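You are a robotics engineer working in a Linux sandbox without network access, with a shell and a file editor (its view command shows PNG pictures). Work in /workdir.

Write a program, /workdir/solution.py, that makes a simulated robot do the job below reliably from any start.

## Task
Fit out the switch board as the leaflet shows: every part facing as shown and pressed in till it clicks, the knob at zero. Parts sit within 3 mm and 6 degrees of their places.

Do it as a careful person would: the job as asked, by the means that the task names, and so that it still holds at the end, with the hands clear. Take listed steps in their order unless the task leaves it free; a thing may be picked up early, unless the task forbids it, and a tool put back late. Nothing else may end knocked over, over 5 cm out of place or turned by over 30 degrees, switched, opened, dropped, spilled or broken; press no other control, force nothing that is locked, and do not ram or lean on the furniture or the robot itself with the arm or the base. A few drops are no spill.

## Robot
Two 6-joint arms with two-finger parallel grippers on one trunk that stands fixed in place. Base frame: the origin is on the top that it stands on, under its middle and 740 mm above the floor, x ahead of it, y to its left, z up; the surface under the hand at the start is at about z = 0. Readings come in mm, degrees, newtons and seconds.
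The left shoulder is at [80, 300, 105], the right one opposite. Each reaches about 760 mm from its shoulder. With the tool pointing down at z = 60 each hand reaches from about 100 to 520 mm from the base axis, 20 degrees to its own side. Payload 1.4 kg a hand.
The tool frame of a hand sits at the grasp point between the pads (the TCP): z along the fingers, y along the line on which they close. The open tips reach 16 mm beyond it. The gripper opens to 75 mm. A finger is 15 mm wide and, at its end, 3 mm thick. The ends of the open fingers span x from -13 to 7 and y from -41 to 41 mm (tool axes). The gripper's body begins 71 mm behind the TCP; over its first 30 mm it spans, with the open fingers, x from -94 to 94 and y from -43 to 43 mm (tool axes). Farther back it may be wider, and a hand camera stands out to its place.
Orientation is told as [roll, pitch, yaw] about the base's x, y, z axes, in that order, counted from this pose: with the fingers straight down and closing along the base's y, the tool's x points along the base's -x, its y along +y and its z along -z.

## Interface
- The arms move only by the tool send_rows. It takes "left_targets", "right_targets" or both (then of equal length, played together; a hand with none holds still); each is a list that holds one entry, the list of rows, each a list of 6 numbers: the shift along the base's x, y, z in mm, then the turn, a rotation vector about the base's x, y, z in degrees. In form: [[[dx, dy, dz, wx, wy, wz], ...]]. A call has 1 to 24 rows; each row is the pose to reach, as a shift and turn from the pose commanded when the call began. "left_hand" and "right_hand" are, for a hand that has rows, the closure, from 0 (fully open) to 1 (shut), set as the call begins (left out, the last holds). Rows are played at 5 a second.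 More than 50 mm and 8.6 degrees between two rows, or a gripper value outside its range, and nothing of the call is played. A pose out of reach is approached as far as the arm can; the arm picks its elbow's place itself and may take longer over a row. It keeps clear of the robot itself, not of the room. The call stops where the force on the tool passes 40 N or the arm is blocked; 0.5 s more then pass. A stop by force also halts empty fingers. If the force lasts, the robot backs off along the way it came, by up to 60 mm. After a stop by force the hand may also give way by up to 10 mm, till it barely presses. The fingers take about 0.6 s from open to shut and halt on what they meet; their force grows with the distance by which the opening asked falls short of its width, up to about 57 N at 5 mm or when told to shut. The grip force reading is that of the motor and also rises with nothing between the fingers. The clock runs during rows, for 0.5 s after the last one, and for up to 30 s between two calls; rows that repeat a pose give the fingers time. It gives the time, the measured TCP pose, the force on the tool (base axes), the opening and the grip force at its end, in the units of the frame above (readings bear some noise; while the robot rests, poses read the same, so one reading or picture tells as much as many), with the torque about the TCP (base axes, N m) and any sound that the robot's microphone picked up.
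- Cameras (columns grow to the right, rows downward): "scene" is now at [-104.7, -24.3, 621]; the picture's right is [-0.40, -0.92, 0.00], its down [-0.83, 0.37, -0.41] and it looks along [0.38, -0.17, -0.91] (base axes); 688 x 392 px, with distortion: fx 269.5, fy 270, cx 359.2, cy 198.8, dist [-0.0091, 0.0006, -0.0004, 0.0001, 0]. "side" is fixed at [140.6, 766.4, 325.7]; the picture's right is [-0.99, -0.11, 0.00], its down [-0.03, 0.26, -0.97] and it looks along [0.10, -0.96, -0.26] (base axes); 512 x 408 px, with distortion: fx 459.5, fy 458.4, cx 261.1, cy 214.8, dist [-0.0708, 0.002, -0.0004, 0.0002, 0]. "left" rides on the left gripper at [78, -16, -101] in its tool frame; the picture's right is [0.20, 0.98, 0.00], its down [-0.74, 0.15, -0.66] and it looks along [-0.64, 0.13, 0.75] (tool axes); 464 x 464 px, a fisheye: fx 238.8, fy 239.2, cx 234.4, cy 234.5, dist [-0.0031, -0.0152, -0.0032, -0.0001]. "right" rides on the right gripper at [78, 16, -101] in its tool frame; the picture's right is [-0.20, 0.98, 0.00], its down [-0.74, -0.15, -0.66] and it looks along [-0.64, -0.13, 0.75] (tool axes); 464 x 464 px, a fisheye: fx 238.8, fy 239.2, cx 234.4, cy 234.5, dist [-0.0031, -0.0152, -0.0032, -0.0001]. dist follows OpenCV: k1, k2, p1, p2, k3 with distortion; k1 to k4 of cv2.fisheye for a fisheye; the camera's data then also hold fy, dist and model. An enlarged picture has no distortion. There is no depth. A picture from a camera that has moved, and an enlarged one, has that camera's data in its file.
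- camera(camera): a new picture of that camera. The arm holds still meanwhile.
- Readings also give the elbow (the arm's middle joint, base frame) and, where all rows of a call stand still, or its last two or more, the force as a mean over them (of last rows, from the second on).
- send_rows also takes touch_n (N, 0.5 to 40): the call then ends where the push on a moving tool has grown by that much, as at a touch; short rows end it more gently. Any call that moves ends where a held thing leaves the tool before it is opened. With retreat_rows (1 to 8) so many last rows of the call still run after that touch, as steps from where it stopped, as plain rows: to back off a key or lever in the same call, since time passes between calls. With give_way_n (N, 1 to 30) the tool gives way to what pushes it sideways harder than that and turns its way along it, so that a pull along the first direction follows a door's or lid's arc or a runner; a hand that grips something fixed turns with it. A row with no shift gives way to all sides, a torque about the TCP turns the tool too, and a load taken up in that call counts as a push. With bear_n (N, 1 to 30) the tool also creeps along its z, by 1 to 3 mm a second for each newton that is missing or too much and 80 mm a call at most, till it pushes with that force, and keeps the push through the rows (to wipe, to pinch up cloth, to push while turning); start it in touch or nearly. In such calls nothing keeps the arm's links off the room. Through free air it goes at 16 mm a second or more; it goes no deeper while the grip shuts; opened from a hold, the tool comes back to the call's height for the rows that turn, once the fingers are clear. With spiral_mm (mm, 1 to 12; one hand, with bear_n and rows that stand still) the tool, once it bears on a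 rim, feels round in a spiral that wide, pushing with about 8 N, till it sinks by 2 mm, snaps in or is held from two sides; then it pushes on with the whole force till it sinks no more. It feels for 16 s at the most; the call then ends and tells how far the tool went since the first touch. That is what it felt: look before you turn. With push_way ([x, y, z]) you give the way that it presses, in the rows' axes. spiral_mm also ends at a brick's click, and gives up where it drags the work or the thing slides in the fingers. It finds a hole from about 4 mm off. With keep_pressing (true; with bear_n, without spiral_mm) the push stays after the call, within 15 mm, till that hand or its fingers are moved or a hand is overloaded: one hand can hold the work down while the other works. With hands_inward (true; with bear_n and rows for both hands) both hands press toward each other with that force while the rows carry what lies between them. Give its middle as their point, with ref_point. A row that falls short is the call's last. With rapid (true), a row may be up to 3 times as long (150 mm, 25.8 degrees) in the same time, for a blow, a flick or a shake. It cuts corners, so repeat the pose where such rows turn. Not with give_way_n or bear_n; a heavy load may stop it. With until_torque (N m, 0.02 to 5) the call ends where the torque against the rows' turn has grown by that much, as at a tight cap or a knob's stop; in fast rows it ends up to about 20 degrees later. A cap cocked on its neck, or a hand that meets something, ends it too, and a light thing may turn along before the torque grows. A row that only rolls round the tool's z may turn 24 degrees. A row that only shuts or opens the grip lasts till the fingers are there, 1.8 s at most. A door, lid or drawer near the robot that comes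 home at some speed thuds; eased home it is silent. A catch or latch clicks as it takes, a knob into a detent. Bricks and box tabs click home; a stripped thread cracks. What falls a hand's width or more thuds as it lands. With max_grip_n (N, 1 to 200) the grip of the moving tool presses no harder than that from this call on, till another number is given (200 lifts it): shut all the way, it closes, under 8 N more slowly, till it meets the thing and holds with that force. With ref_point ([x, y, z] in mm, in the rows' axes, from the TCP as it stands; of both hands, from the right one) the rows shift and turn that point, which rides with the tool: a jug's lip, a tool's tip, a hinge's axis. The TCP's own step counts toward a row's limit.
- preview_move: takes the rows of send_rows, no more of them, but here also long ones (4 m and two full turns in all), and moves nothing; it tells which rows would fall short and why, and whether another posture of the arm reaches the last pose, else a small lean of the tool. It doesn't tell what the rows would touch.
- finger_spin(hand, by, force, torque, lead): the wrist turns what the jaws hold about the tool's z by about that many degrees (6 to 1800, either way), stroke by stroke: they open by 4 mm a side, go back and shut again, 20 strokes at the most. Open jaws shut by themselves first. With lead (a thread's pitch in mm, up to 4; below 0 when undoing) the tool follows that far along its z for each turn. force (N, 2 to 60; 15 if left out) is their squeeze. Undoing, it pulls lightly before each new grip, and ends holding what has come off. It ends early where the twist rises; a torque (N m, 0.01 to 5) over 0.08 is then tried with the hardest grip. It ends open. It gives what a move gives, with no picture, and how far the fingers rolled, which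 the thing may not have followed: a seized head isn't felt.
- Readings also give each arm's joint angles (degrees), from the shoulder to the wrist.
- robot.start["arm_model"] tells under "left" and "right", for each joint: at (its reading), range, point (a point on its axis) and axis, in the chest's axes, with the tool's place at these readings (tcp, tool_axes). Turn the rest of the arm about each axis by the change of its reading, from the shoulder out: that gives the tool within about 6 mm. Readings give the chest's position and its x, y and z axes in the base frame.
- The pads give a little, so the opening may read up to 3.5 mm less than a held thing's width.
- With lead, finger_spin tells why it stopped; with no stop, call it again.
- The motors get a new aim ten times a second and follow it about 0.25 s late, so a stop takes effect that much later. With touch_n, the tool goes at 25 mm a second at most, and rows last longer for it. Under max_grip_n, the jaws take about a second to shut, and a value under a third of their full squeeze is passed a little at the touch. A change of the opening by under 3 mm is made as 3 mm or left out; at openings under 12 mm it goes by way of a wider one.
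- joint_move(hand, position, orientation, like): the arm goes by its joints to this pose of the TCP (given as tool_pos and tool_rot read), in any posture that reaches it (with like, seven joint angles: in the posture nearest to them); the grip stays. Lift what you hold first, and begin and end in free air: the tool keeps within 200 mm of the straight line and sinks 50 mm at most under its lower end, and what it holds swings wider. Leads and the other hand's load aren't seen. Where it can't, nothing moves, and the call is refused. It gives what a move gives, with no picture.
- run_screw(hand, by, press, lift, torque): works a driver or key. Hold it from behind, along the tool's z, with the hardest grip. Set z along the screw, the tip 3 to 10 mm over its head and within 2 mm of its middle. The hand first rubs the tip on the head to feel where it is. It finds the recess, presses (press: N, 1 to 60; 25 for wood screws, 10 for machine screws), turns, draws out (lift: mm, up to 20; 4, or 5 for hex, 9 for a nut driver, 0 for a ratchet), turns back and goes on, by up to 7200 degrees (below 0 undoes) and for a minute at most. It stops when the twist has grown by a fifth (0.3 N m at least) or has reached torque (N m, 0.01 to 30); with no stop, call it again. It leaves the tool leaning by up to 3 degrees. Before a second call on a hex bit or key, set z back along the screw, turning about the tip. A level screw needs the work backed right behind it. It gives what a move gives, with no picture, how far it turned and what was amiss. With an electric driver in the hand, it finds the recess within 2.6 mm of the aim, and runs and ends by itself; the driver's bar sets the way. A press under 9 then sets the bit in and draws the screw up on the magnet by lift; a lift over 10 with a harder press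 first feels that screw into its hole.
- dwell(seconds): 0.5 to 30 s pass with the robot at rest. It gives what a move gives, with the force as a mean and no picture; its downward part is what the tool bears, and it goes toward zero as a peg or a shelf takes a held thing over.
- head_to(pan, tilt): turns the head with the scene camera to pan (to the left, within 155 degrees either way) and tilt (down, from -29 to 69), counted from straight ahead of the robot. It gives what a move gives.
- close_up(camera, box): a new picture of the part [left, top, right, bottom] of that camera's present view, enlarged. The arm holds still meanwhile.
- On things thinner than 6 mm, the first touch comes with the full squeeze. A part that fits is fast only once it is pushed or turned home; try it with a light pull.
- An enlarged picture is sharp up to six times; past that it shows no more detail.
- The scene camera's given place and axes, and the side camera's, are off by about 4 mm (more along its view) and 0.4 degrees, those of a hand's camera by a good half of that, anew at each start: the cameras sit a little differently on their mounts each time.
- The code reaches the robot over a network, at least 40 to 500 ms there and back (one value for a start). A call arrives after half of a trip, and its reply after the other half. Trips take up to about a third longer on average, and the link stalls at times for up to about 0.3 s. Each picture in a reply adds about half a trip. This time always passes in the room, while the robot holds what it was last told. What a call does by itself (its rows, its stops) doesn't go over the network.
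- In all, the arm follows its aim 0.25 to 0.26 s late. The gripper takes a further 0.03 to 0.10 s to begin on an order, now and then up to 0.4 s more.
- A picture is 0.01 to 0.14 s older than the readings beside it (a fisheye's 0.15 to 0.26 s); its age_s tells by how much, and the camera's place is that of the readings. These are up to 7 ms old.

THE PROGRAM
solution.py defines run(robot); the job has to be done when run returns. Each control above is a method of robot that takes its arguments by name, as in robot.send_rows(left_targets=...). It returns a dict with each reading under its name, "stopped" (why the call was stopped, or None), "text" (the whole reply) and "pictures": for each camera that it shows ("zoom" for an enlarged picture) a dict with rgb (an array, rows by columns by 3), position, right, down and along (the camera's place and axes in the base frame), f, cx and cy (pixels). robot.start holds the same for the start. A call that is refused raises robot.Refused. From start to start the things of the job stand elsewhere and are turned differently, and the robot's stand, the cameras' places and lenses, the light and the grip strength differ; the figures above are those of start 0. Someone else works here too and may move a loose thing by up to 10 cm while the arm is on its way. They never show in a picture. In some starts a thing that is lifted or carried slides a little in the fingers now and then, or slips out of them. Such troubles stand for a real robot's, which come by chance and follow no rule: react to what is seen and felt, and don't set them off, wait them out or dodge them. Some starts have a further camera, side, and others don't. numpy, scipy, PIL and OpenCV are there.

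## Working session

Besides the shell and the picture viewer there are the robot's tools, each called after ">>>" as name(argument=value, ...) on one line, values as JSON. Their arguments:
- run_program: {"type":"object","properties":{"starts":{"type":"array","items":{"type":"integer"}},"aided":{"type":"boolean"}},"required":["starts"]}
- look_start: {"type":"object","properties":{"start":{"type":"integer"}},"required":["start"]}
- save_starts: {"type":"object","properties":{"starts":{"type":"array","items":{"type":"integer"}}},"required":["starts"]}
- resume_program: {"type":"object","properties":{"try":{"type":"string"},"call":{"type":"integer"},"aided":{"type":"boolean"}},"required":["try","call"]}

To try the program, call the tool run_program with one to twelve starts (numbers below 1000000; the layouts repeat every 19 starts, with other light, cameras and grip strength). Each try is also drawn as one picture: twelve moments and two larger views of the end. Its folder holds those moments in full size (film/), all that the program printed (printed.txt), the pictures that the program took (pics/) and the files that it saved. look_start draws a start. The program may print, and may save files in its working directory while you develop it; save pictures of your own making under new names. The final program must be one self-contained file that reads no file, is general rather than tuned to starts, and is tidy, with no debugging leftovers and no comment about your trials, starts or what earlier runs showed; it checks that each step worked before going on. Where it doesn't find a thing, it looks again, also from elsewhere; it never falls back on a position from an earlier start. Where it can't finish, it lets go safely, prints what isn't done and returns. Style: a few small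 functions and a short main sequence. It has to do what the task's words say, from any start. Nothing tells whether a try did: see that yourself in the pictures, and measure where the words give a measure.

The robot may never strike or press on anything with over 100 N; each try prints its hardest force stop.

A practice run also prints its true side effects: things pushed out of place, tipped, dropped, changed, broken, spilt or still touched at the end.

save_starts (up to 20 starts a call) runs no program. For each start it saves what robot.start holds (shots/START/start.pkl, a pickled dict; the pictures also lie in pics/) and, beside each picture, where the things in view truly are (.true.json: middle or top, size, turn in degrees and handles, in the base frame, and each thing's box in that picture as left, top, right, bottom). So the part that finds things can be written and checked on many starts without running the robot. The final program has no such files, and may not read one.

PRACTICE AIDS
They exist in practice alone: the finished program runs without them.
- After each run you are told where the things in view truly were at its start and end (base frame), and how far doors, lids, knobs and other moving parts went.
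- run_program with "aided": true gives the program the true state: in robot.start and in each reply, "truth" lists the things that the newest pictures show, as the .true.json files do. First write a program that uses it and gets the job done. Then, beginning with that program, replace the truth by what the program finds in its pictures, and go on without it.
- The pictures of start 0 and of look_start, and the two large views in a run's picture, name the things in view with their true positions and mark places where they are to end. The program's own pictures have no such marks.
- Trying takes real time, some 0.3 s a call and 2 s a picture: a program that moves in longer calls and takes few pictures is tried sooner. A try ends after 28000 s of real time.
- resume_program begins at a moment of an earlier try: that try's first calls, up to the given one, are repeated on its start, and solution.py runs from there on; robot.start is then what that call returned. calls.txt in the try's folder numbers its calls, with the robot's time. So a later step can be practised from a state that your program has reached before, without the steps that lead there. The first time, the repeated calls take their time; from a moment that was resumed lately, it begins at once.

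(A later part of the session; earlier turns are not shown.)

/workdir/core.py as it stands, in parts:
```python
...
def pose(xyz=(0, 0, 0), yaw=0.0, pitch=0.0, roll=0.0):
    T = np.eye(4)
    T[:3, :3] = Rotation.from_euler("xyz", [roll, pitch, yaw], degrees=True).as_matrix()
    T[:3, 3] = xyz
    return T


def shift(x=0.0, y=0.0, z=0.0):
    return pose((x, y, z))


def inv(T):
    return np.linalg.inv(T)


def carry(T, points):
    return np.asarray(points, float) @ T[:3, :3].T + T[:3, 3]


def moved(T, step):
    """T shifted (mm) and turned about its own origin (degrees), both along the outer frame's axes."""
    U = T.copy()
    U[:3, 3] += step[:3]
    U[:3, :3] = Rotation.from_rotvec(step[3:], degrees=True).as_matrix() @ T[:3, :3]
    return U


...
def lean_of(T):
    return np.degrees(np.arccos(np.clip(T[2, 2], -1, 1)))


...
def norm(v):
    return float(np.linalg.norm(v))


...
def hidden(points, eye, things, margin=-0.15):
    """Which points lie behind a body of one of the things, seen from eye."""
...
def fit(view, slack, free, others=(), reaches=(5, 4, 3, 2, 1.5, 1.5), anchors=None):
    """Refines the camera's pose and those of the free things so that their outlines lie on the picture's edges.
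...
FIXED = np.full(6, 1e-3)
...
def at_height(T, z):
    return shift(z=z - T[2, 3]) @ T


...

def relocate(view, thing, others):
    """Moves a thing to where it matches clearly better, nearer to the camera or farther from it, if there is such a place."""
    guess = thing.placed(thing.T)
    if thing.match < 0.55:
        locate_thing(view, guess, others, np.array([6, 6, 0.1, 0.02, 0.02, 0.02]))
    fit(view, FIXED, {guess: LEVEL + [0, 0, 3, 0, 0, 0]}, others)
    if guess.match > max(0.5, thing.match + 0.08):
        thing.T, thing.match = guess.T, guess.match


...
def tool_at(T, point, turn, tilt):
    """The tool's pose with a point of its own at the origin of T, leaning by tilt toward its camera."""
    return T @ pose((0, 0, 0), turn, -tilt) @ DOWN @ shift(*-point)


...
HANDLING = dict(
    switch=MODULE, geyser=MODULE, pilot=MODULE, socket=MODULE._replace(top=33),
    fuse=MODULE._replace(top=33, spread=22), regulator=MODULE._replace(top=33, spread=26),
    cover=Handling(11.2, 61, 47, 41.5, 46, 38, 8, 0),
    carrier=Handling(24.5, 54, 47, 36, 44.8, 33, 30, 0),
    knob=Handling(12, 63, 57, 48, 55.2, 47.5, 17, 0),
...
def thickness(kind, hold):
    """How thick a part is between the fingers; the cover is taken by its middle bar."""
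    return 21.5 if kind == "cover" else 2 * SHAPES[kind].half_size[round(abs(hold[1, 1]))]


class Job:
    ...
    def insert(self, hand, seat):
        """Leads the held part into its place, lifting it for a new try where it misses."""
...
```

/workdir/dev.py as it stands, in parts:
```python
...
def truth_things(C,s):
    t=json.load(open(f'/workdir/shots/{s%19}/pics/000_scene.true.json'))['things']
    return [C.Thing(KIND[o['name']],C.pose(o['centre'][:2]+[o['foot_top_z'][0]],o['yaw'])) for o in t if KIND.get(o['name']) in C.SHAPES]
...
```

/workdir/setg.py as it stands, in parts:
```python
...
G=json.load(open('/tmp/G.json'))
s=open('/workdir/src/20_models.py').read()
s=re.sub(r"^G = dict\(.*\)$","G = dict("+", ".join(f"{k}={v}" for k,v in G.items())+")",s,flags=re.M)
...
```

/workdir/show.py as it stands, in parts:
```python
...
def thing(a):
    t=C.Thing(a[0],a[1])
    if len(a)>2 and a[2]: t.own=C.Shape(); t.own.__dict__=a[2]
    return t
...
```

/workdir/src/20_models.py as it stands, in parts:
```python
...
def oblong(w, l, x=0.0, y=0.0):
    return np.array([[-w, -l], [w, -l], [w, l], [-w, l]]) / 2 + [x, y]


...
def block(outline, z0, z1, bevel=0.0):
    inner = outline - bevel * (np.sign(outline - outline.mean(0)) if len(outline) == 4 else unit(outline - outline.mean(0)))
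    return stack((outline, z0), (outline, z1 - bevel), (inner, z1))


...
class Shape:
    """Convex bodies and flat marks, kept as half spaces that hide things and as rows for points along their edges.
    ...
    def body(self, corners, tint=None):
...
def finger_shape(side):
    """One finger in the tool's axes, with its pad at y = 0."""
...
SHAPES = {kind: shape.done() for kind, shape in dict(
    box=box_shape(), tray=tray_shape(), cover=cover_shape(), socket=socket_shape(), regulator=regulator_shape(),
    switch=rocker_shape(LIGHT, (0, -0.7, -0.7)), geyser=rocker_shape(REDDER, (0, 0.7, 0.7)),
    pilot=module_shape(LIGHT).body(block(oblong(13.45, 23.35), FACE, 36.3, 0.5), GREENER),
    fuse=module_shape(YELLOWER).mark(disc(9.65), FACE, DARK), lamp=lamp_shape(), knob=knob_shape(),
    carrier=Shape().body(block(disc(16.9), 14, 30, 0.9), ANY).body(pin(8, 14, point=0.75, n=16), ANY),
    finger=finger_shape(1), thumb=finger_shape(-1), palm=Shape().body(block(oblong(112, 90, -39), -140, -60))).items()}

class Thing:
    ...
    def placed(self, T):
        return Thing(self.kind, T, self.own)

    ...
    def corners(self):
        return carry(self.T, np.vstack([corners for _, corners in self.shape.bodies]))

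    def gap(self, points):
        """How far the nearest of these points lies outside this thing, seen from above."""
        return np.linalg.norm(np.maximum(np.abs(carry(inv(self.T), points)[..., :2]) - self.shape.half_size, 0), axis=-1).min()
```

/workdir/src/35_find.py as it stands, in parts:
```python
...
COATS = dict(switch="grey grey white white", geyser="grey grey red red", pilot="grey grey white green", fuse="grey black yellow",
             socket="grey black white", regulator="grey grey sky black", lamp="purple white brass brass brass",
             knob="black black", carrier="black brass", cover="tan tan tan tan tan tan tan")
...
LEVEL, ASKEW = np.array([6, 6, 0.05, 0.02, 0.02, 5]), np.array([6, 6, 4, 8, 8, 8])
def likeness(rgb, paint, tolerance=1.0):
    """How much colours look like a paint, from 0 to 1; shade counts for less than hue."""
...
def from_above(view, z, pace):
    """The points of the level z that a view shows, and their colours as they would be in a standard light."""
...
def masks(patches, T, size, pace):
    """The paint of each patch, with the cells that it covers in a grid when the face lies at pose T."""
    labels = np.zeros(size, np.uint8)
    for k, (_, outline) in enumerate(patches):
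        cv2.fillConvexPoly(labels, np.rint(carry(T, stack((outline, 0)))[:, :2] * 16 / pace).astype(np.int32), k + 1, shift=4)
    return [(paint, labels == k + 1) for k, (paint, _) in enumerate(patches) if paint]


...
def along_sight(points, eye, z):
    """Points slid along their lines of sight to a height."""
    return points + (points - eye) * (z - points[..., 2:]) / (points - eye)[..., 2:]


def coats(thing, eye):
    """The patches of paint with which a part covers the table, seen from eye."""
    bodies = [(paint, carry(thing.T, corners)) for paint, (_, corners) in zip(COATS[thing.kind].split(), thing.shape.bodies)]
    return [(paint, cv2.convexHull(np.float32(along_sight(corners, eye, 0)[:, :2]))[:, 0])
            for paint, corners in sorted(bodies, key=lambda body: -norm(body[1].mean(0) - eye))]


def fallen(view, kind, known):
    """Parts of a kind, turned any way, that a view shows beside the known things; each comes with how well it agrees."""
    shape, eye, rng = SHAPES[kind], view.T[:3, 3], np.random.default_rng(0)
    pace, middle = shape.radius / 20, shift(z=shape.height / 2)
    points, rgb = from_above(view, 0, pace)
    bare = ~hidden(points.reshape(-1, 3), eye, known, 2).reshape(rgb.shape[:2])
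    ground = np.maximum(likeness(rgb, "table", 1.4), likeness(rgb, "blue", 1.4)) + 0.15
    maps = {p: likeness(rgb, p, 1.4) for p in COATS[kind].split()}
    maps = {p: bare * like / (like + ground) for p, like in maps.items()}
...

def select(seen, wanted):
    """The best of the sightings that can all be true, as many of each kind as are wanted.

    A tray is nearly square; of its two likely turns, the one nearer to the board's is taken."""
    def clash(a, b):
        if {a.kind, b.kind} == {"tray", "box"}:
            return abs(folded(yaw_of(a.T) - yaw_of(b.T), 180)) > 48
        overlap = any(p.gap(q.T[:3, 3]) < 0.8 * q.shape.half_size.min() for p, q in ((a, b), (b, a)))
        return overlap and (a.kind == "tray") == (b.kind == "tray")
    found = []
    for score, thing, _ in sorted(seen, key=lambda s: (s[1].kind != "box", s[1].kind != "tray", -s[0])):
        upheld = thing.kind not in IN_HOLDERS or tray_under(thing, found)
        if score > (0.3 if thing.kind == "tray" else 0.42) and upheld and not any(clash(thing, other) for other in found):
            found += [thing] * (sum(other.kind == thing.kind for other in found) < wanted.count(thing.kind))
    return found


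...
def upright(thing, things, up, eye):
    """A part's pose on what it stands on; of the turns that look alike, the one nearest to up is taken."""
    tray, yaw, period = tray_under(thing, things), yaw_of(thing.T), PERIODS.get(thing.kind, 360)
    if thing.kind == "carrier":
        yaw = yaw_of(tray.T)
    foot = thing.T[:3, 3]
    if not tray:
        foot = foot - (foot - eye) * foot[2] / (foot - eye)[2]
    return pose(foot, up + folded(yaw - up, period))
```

View /workdir/pics/m1.png

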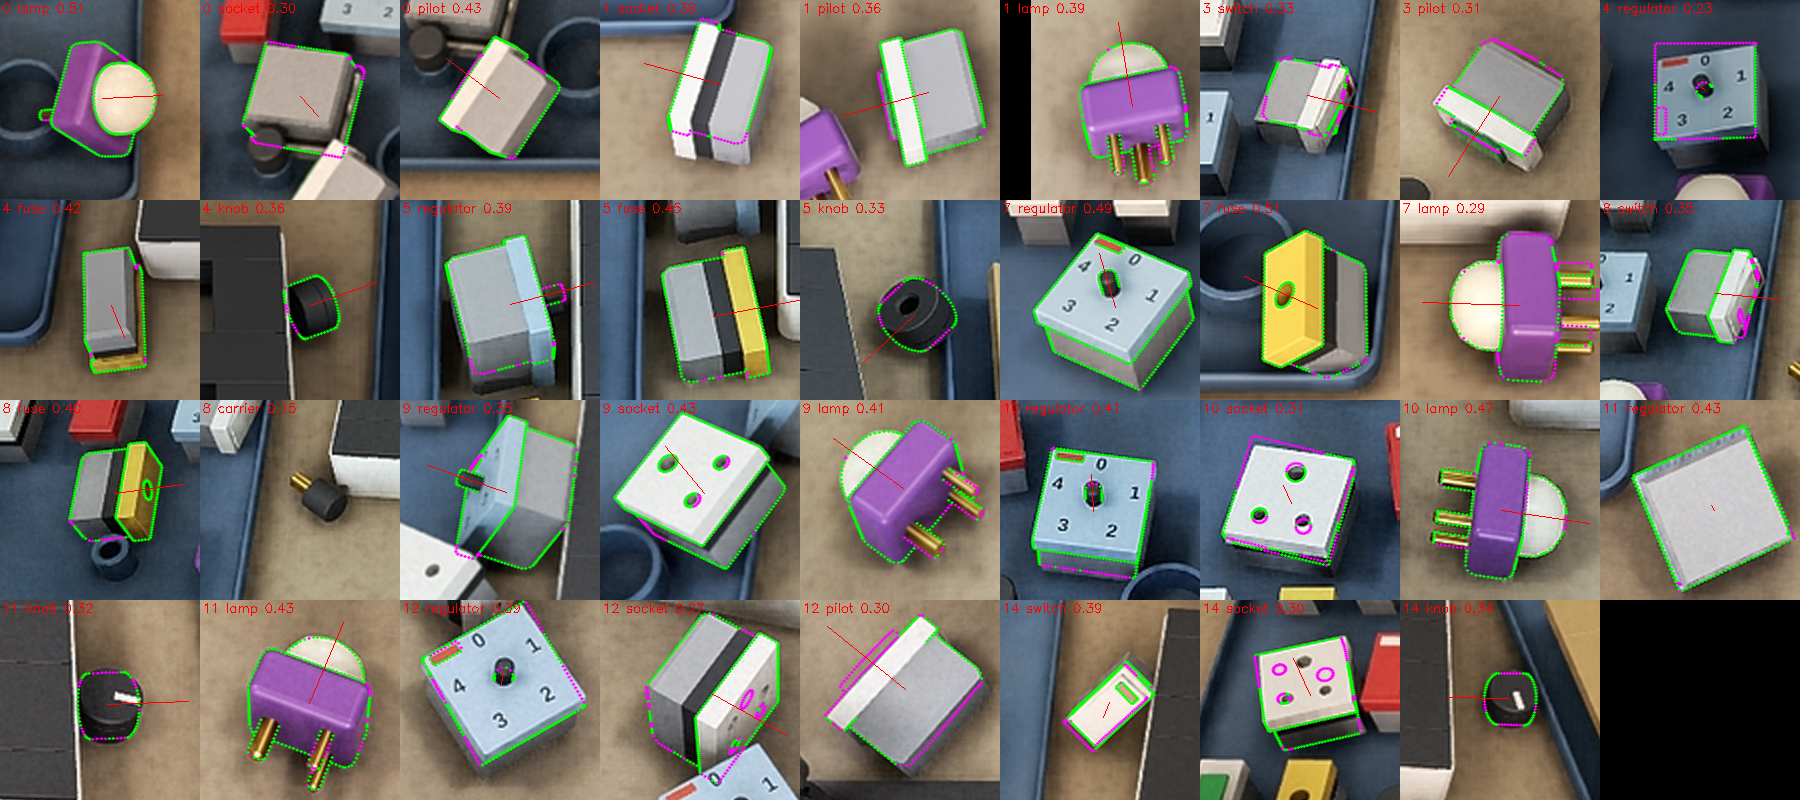

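```bash
cd /workdir && python3 - <<'E'
p='src/35_find.py'; s=open(p).read()
a=s.index('def fallen('); b=s.index('def select(')
s=s[:a]+'''def shaken(view, part, others, worth, turn=0):
    """The fit of most worth among a part's pose and many like it, each turned once more about the part's own axis."""
    middle, rng = shift(z=part.shape.height / 2), np.random.default_rng(0)
    for k in range(60):
        T = moved(part.T @ middle @ pose(yaw=turn * k), rng.normal(size=6) * ASKEW * [0.3, 0.3, 0, 1.3, 1.3, 1.3] * (k > 3))
        guess = part.placed(T @ inv(middle))
        fit(view, FIXED, {guess: ASKEW}, others, (7, 6, 5, 4, 3, 2, 1.5, 1.5))
        part = max(part, guess, key=worth)
    return part


def fallen(view, kind, known):
    """Parts of a kind, turned any way, that a view shows beside the known things; each comes with how well it agrees."""
    shape, eye = SHAPES[kind], view.T[:3, 3]
    pace = max(shape.radius, 20) / 20
    points, rgb = from_above(view, 0, pace)
    bare = ~hidden(points.reshape(-1, 3), eye, known, 2).reshape(rgb.shape[:2])
    ground = np.maximum(likeness(rgb, "table", 1.4), likeness(rgb, "blue", 1.4)) + 0.15
    maps = {p: bare * (1 - ground / (likeness(rgb, p, 1.4) + ground)) for p in COATS[kind].split()}
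    painted = np.max(list(maps.values()), 0)
    blobs = cv2.GaussianBlur(painted, (0, 0), 10) - cv2.GaussianBlur(painted, (0, 0), 25)
    for _ in range(2):
        row, column = np.unravel_index(blobs.argmax(), blobs.shape)
        window = np.s_[max(row - 35, 0):row + 35, max(column - 35, 0):column + 35]
        blobs[window], area = -1, (painted[window] - 0.3).clip(0).sum()

        @lru_cache(None)
        def overlap(part):
            cells = masks(coats(part, eye), shift(*-points[window][0, 0]), blobs[window].shape, pace)
            return sum(maps[p][window][c].sum() for p, c in cells) / (sum(c.sum() for _, c in cells) + 0.5 * area + 1)

        def worth(part):
            return part.match * overlap(part)
        middle = shift(*along_sight(points[row, column], eye, 18))
        parts = [Thing(kind, moved(middle, np.r_[0, 0, 0, turn]) @ shift(z=-shape.height / 2))
                 for turn in Rotation.random(1500, 0).as_rotvec(degrees=True)]
        parts = sorted(parts, key=overlap)[-30:]
        for part in parts:
            fit(view, FIXED, {part: ASKEW}, known, (9, 7, 6, 5, 4, 3, 2, 1.5))
        overlap.cache_clear()
        part = shaken(view, max(parts, key=worth), known, worth, 90)
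        yield worth(part), part


'''+s[b:]
open(p,'w').write(s)
E
./build.sh; OMP_NUM_THREADS=1 OPENBLAS_NUM_THREADS=1 python3 /tmp/fe.py
```

```text
0 lamp 0.51 m0.91 lean 56 off [-3. -2.  8.] far 0.20 7s
0 socket 0.36 m0.85 lean 178 off [ 2. -0. -2.] far 0.38 5s
0 pilot 0.46 m0.87 lean 103 off [-2. -1.  7.] far 0.36 6s
1 socket 0.38 m0.79 lean 77 off [ 9. -8. -2.] far 0.21 6s
1 pilot 0.37 m0.78 lean 89 off [  2. -11.   4.] far 0.30 5s
1 lamp 0.39 m0.74 lean 91 off [  3. -13.  -2.] far 0.12 7s
3 switch 0.40 m0.86 lean 86 off [ 4.  0. -8.] far 0.19 6s
3 pilot 0.39 m0.78 lean 101 off [ 10.   7. -24.] far 0.36 5s
4 regulator 0.32 m0.77 lean 1 off [ 0. -4. -3.] far 0.36 5s
4 fuse 0.44 m0.87 lean 178 off [ 1. -3. -7.] far 0.11 5s
4 knob 0.35 m0.90 lean 90 off [-4. -5.  0.] far 0.19 5s
5 regulator 0.40 m0.83 lean 87 off [-3. -5. -7.] far 0.04 6s
5 fuse 0.45 m0.91 lean 84 off [-5. -4.  6.] far 0.23 5s
5 knob 0.43 m0.85 lean 135 off [-11.  -3.   6.] far 0.29 5s
7 regulator 0.49 m0.91 lean 0 off [-2. -6. -2.] far 0.37 5s
7 fuse 0.51 m0.90 lean 37 off [-4. -7.  2.] far 0.20 5s
7 lamp 0.35 m0.78 lean 91 off [-2. -6. -1.] far 0.09 7s
8 switch 0.45 m0.91 lean 86 off [ 8. -6. -4.] far 0.22 6s
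8 fuse 0.40 m0.89 lean 85 off [ 5. -5. -1.] far 0.22 6s
8 carrier 0.37 m0.79 lean 85 off [-2. -9.  9.] far 0.16 6s
9 regulator 0.35 m0.77 lean 58 off [ 3. -2.  1.] far 0.36 5s
9 socket 0.43 m0.87 lean 13 off [ 2. -2.  3.] far 0.24 5s
9 lamp 0.41 m0.71 lean 89 off [ 3. -2.  5.] far 0.16 6s
10 regulator 0.43 m0.84 lean 4 off [-1.  4. -8.] far 0.33 5s
10 socket 0.35 m0.73 lean 142 off [-4.  3.  7.] far 0.30 5s
10 lamp 0.47 m0.80 lean 90 off [-4.  0. -0.] far 0.16 6s
11 regulator 0.44 m0.83 lean 152 off [-0. -3. -6.] far 0.38 5s
11 knob 0.33 m0.68 lean 105 off [-7. -2.  8.] far 0.09 5s
11 lamp 0.43 m0.75 lean 91 off [-1. -3.  0.] far 0.23 6s
12 regulator 0.41 m0.80 lean 1 off [ 8. -1. -8.] far 0.13 5s
12 socket 0.31 m0.69 lean 86 off [ 4. -4. -2.] far 0.21 6s
12 pilot 0.37 m0.73 lean 126 off [ 4. -1. -1.] far 0.17 5s
14 switch 0.42 m0.84 lean 129 off [-5. -5.  3.] far 0.29 5s
14 socket 0.39 m0.81 lean 3 off [ 9. -2. -8.] far 0.19 5s
14 knob 0.35 m0.73 lean 117 off [-4. -3.  7.] far 0.24 5s
```

View /workdir/pics/m1.png

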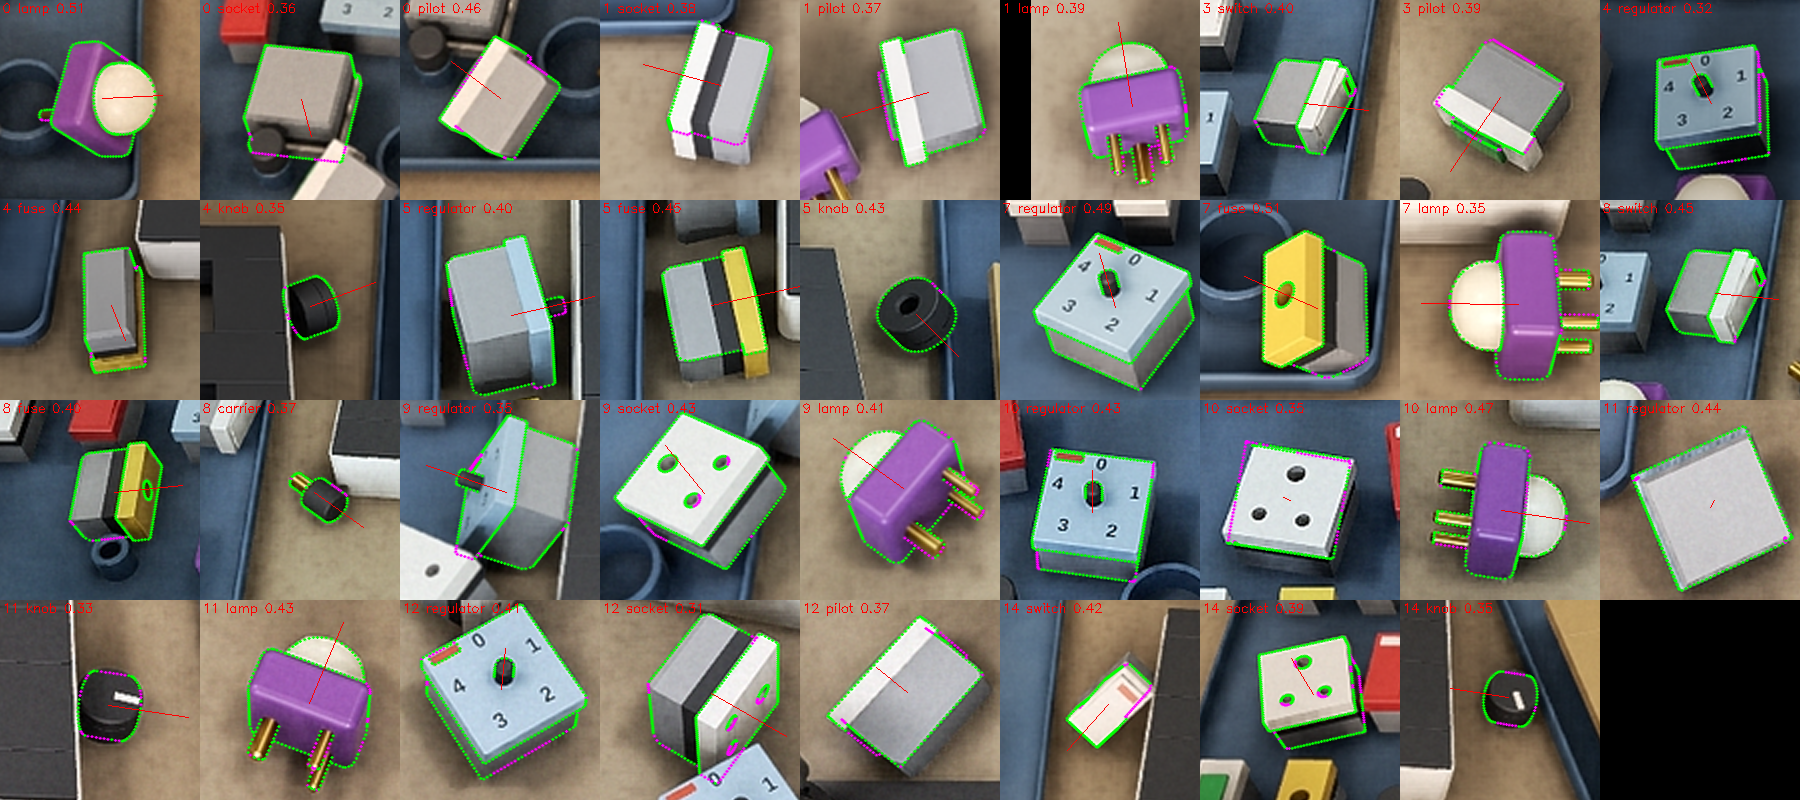

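```bash
cd /workdir && python3 - <<'E'
def sub(p,a,b):
    s=open(p).read(); assert s.count(a)==1,(p,a,s.count(a)); open(p,'w').write(s.replace(a,b))
p='src/35_find.py'
sub(p,'''def shaken(view, part, others, worth, turn=0):
    """The fit of most worth among a part's pose and many like it, each turned once more about the part's own axis."""
    middle, rng = shift(z=part.shape.height / 2), np.random.default_rng(0)
    for k in range(60):
        T = moved(part.T @ middle @ pose(yaw=turn * k), rng.normal(size=6) * ASKEW * [0.3, 0.3, 0, 1.3, 1.3, 1.3] * (k > 3))
        guess = part.placed(T @ inv(middle))
        fit(view, FIXED, {guess: ASKEW}, others, (7, 6, 5, 4, 3, 2, 1.5, 1.5))
        part = max(part, guess, key=worth)
    return part
''','''def laid_down(view, kind, middle, others):
    """A part fitted to a view, from a guess at the pose of its middle that is first slid down to the table."""
    part = Thing(kind, middle @ shift(z=-SHAPES[kind].height / 2))
    part.T[:3, 3] += along_sight(middle[:3, 3], view.T[:3, 3], middle[2, 3] + 2 - part.corners[:, 2].min()) - middle[:3, 3]
    fit(view, FIXED, {part: ASKEW}, others, (8, 7, 6, 5, 4, 3, 2, 1.5))
    return part


def shaken(view, part, others, worth, turn=0):
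    """The fit of most worth among a part's pose and many like it, turned in steps about its own axis; lying flat counts."""
    for k, step in enumerate(np.random.default_rng(0).normal(size=(60, 6)) * [2, 2, 0, 12, 12, 12]):
        guess = laid_down(view, part.kind, moved(part.T @ pose((0, 0, part.shape.height / 2), turn * k), step * (k > 3)), others)
        part = max(part, guess, key=lambda t: worth(t) * np.abs(t.T[2, :3]).max())
    return part
''')
sub(p,'''        @lru_cache(None)
        def overlap''','''        def overlap''')
sub(p,'''        middle = shift(*along_sight(points[row, column], eye, 18))
        parts = [Thing(kind, moved(middle, np.r_[0, 0, 0, turn]) @ shift(z=-shape.height / 2))
                 for turn in Rotation.random(1500, 0).as_rotvec(degrees=True)]
        parts = sorted(parts, key=overlap)[-30:]
        for part in parts:
            fit(view, FIXED, {part: ASKEW}, known, (9, 7, 6, 5, 4, 3, 2, 1.5))
        overlap.cache_clear()
        part = shaken(view, max(parts, key=worth), known, worth, 90)
        yield worth(part), part
''','''        centre = along_sight(points[row, column], eye, 18)
        middles = [pose(centre, *angles) for angles in product(range(0, 360, 12), range(-90, 91, 45), range(0, 360, 45))]
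        middles.sort(key=lambda T: -overlap(Thing(kind, T @ shift(z=-shape.height / 2))))
        part = shaken(view, max((laid_down(view, kind, T, known) for T in middles[:40]), key=worth), known, worth, 90)
        yield worth(part), part
''')
E
./build.sh; OMP_NUM_THREADS=1 OPENBLAS_NUM_THREADS=1 python3 /tmp/fe.py
```

```text
0 lamp 0.51 m0.91 lean 57 off [-3. -1.  8.] far 0.20 7s
0 socket 0.36 m0.85 lean 178 off [ 2. -0. -1.] far 0.38 6s
0 pilot 0.46 m0.87 lean 102 off [-2. -1.  6.] far 0.36 6s
1 socket 0.44 m0.92 lean 84 off [ -0. -11.   6.] far 0.21 6s
1 pilot 0.37 m0.78 lean 86 off [  3. -11.   1.] far 0.30 6s
1 lamp 0.39 m0.74 lean 91 off [  3. -13.  -1.] far 0.10 7s
3 switch 0.40 m0.85 lean 86 off [ 1. -1. -4.] far 0.22 6s
3 pilot 0.37 m0.77 lean 86 off [-0. -0. -5.] far 0.36 5s
4 regulator 0.32 m0.77 lean 1 off [-0. -5. -3.] far 0.36 6s
4 fuse 0.42 m0.85 lean 178 off [-3. -5.  1.] far 0.09 5s
4 knob 0.34 m0.89 lean 125 off [-5. -4.  2.] far 0.20 5s
5 regulator 0.39 m0.79 lean 86 off [-9. -4.  6.] far 0.05 6s
5 fuse 0.45 m0.90 lean 86 off [-8. -5.  1.] far 0.21 5s
5 knob 0.38 m0.75 lean 148 off [-8. -5.  2.] far 0.30 5s
7 regulator 0.49 m0.91 lean 0 off [-2. -6. -1.] far 0.37 5s
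7 fuse 0.51 m0.90 lean 37 off [-5. -7.  3.] far 0.20 5s
7 lamp 0.35 m0.78 lean 91 off [-3. -6.  2.] far 0.07 7s
8 switch 0.38 m0.79 lean 123 off [ 1. -9.  5.] far 0.22 6s
8 fuse 0.40 m0.89 lean 85 off [ 5. -5. -1.] far 0.30 6s
8 carrier 0.37 m0.78 lean 86 off [ 2. -7.  3.] far 0.15 5s
9 regulator 0.36 m0.78 lean 58 off [ 3. -2.  2.] far 0.33 6s
9 socket 0.44 m0.87 lean 13 off [ 2. -2.  2.] far 0.21 6s
9 lamp 0.41 m0.71 lean 89 off [ 2. -2.  6.] far 0.15 6s
10 regulator 0.42 m0.84 lean 4 off [-2.  4. -6.] far 0.28 5s
10 socket 0.42 m0.88 lean 1 off [-9.  1.  2.] far 0.29 6s
10 lamp 0.47 m0.80 lean 90 off [-4.  0. -0.] far 0.13 6s
11 regulator 0.43 m0.83 lean 159 off [-4. -5.  4.] far 0.36 5s
11 knob 0.33 m0.69 lean 102 off [-7. -1.  8.] far 0.08 5s
11 lamp 0.43 m0.75 lean 91 off [-2. -3.  2.] far 0.22 7s
12 regulator 0.41 m0.80 lean 1 off [ 8. -1. -7.] far 0.10 5s
12 socket 0.31 m0.69 lean 86 off [ 3. -4. -1.] far 0.20 6s
12 pilot 0.33 m0.66 lean 99 off [ 1. -4.  1.] far 0.17 5s
14 switch 0.38 m0.76 lean 107 off [-10.  -2.   6.] far 0.26 6s
14 socket 0.28 m0.62 lean 168 off [ 8.  1. -4.] far 0.17 6s
14 knob 0.34 m0.70 lean 104 off [-3. -4.  6.] far 0.23 5s
```

View /workdir/pics/m1.png

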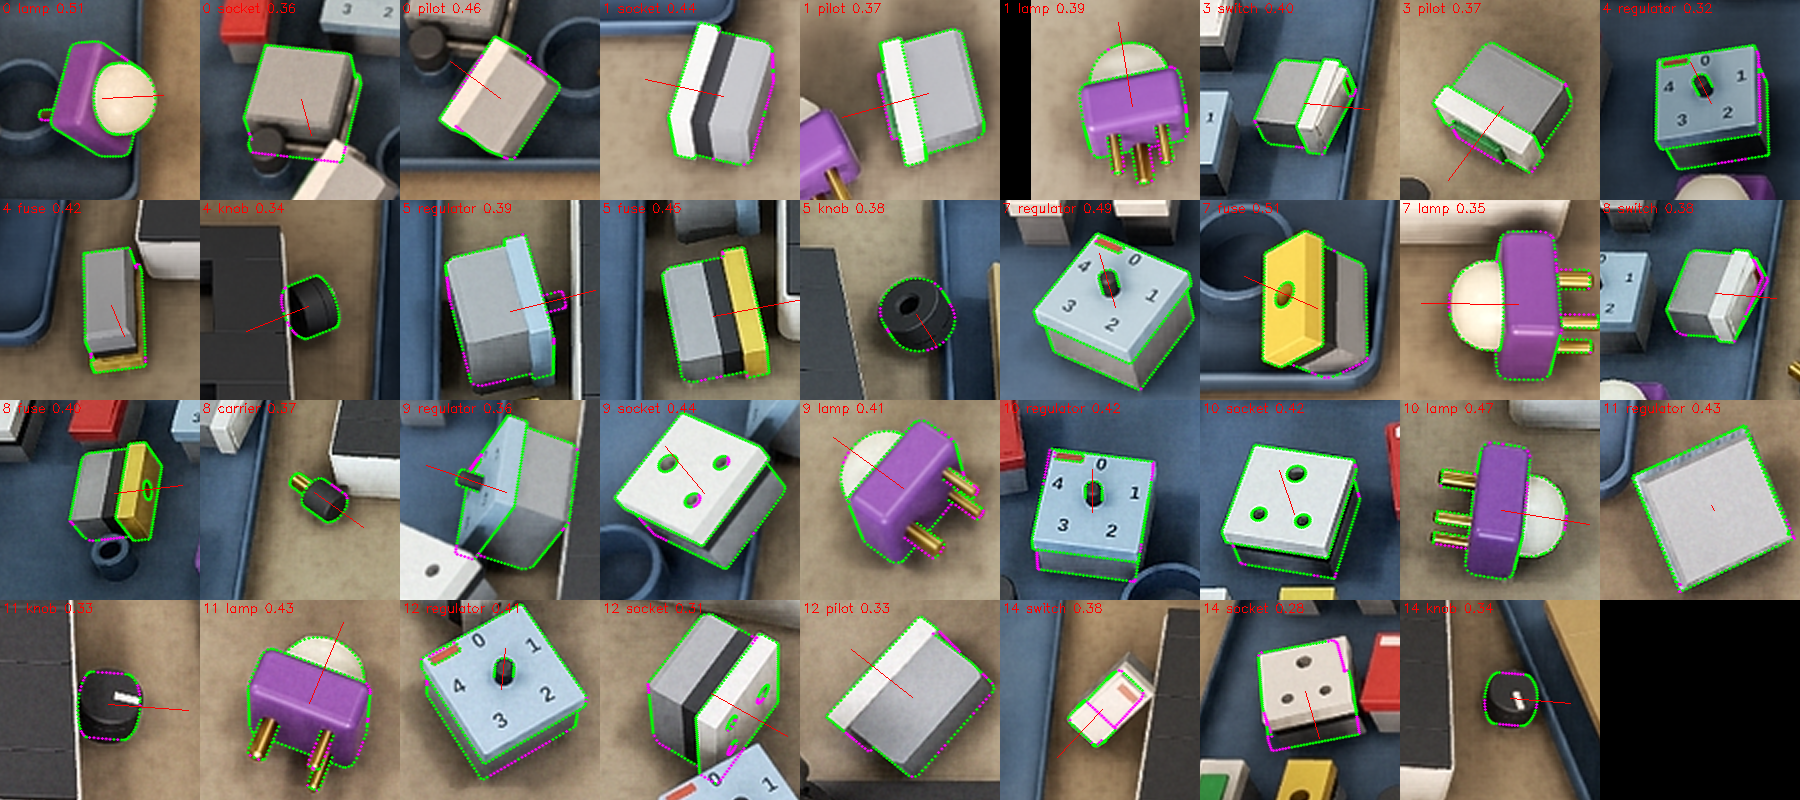

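```bash
cd /workdir && python3 - <<'E'
def sub(p,a,b):
    s=open(p).read(); assert s.count(a)==1,(p,a,s.count(a)); open(p,'w').write(s.replace(a,b))
p='src/35_find.py'
sub(p,'''from a guess at the pose of its middle that is first slid down to the table."""''','''from a guess at the pose of its middle that is first let down to the table."""''')
sub(p,'''    part.T[:3, 3] += along_sight(middle[:3, 3], view.T[:3, 3], middle[2, 3] + 2 - part.corners[:, 2].min()) - middle[:3, 3]
''','''    part.T[2, 3] += 2 - part.corners[:, 2].min()
''')
sub(p,'''        foot = foot - (foot - eye) * foot[2] / (foot - eye)[2]''','''        foot = along_sight(foot, eye, 0)''')
p='src/20_models.py'
sub(p,'''    finger=finger_shape(1), thumb=finger_shape(-1), palm=Shape().body(block(oblong(112, 90, -39), -140, -60))).items()}''',
'''    finger=finger_shape(1), thumb=finger_shape(-1), palm=Shape().body(block(oblong(112, 90, -39), -140, -60)),
    wrist=Shape().body(block(oblong(190, 90), -140, -70))).items()}''')
p='src/60_job.py'
sub(p,'''    fit(view, FIXED, {guess: LEVEL + [0, 0, 3, 0, 0, 0]}, others)
''','''    fit(view, FIXED, {guess: LEVEL + [0, 0, 3, 0, 0, 0]}, others)
    if has_fallen(thing):
        guess = shaken(view, guess, others, lambda t: t.match)
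''')
sub(p,'''def relocate(''','''def has_fallen(thing):
    return lean_of(thing.T) > 6


def has_room(T, opening, things):
    """Whether a hand, opened that wide, comes down to a pose without meeting the table or the things."""
    hand = [Thing("finger", T @ shift(y=opening / 2)), Thing("thumb", T @ shift(y=-opening / 2)), Thing("wrist", T)]
    edges = np.vstack([carry(t.T, t.shape.rows[:, 0]) for t in things])
    return min(t.corners[:, 2].min() for t in hand) > 4 and not hidden(edges, T[:3, 3] - [0, 0, 1e4], hand, 2).any()


def relocate(''')
E
./build.sh; OMP_NUM_THREADS=1 OPENBLAS_NUM_THREADS=1 python3 /tmp/fe.py | awk '{printf "%s %s %s %s | ", $1,$2,$3,$6} END{print ""}'; cat > /tmp/room.py <<'E'
import sys; sys.path.insert(0,'/workdir')
from dev import *
import core as C
for s in (0,1,8,12,16):
    th=truth_things(C,s); box=[t for t in th if t.kind=='box'][0]
    cov=[t for t in th if t.kind=='cover'][0]; lamp=[t for t in th if t.kind=='lamp'][0]
    trays=[C.Thing('tray',C.at_height(cov.T,0)@C.shift(y=20)),C.Thing('tray',C.at_height(lamp.T,0)@C.shift(-70,80))]
    th+=trays; out=[]
    for kind,_,_ in C.LEAFLET:
        parts=[t for t in th if t.kind==kind]; part=min(parts,key=lambda t:C.norm(t.T[:2,3]-box.T[:2,3]))
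        o=kind[:3]+':'
        for tilt in (14,-4,32,-26):
            hold=C.tool_at(C.shift(14*(kind=='cover'),0,C.HANDLING[kind].grip+0.14*(max(tilt,0)-14)),C.PAD,180,tilt)
            half=C.thickness(kind,hold)/2; old=new=0
            for play in (3.5,5,7,9):
                backs=C.carry(part.T@hold,[(x,side*(half+play+6),5) for x in (-14,-4,6) for side in (-1,1)])
                if all(t.gap(backs)>2 for t in th if t.kind in C.HANDLING and t is not part): old=play
                if C.has_room(part.T@hold,2*(half+play),[t for t in th if t is not part]): new=play
            o+=f'{int(old)}{int(new)} '
        out.append(o); th.remove(part)
    print(s,*out)
E
python3 /tmp/room.py
```

```text
0 lamp 0.51 57 | 0 socket 0.36 178 | 0 pilot 0.43 95 | 1 socket 0.22 107 | 1 pilot 0.37 86 | 1 lamp 0.39 91 | 3 switch 0.40 86 | 3 pilot 0.37 86 | 4 regulator 0.21 19 | 4 fuse 0.42 178 | 4 knob 0.34 125 | 5 regulator 0.39 87 | 5 fuse 0.45 86 | 5 knob 0.38 148 | 7 regulator 0.49 0 | 7 fuse 0.51 37 | 7 lamp 0.35 91 | 8 switch 0.45 86 | 8 fuse 0.40 85 | 8 carrier 0.38 86 | 9 regulator 0.35 58 | 9 socket 0.44 13 | 9 lamp 0.41 89 | 10 regulator 0.42 4 | 10 socket 0.42 1 | 10 lamp 0.47 90 | 11 regulator 0.37 83 | 11 knob 0.33 102 | 11 lamp 0.43 91 | 12 regulator 0.37 16 | 12 socket 0.31 86 | 12 pilot 0.31 172 | 14 switch 0.38 31 | 14 socket 0.28 168 | 14 knob 0.34 107 | 
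0 swi:99 99 99 99  swi:99 99 99 99  swi:99 99 99 99  swi:99 99 99 99  swi:99 99 99 99  soc:99 99 99 99  reg:99 99 99 99  gey:99 99 99 99  pil:99 99 99 99  fus:99 99 90 99  cov:99 99 99 99  car:99 99 99 99  kno:99 99 99 97  lam:99 99 99 99 
1 swi:99 99 99 99  swi:99 99 99 99  swi:99 99 99 99  swi:99 99 99 99  swi:99 99 99 99  soc:99 99 99 99  reg:99 99 99 99  gey:99 99 99 99  pil:99 99 99 99  fus:99 99 90 99  cov:99 99 99 99  car:99 99 99 99  kno:99 99 99 97  lam:99 99 99 99 
8 swi:99 99 99 99  swi:99 99 99 99  swi:99 99 99 99  swi:99 99 99 99  swi:99 99 99 99  soc:99 99 99 99  reg:99 99 99 99  gey:99 99 99 99  pil:99 99 99 99  fus:99 99 90 99  cov:99 99 99 99  car:99 99 99 99  kno:99 99 99 97  lam:99 99 99 99 
12 swi:99 99 99 99  swi:99 99 99 99  swi:99 99 99 99  swi:99 99 99 99  swi:99 99 99 99  soc:99 99 99 99  reg:99 99 99 99  gey:99 99 99 99  pil:99 99 99 99  fus:99 99 90 99  cov:99 99 99 99  car:99 99 99 99  kno:99 99 99 97  lam:99 99 99 99 
16 swi:99 99 99 99  swi:99 99 99 99  swi:99 99 99 99  swi:99 99 99 99  swi:99 99 99 99  soc:99 99 99 99  reg:99 99 99 99  gey:99 99 99 99  pil:99 99 99 99  fus:99 99 90 99  cov:99 99 99 99  car:99 99 99 99  kno:99 99 99 97  lam:99 99 99 99 
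```

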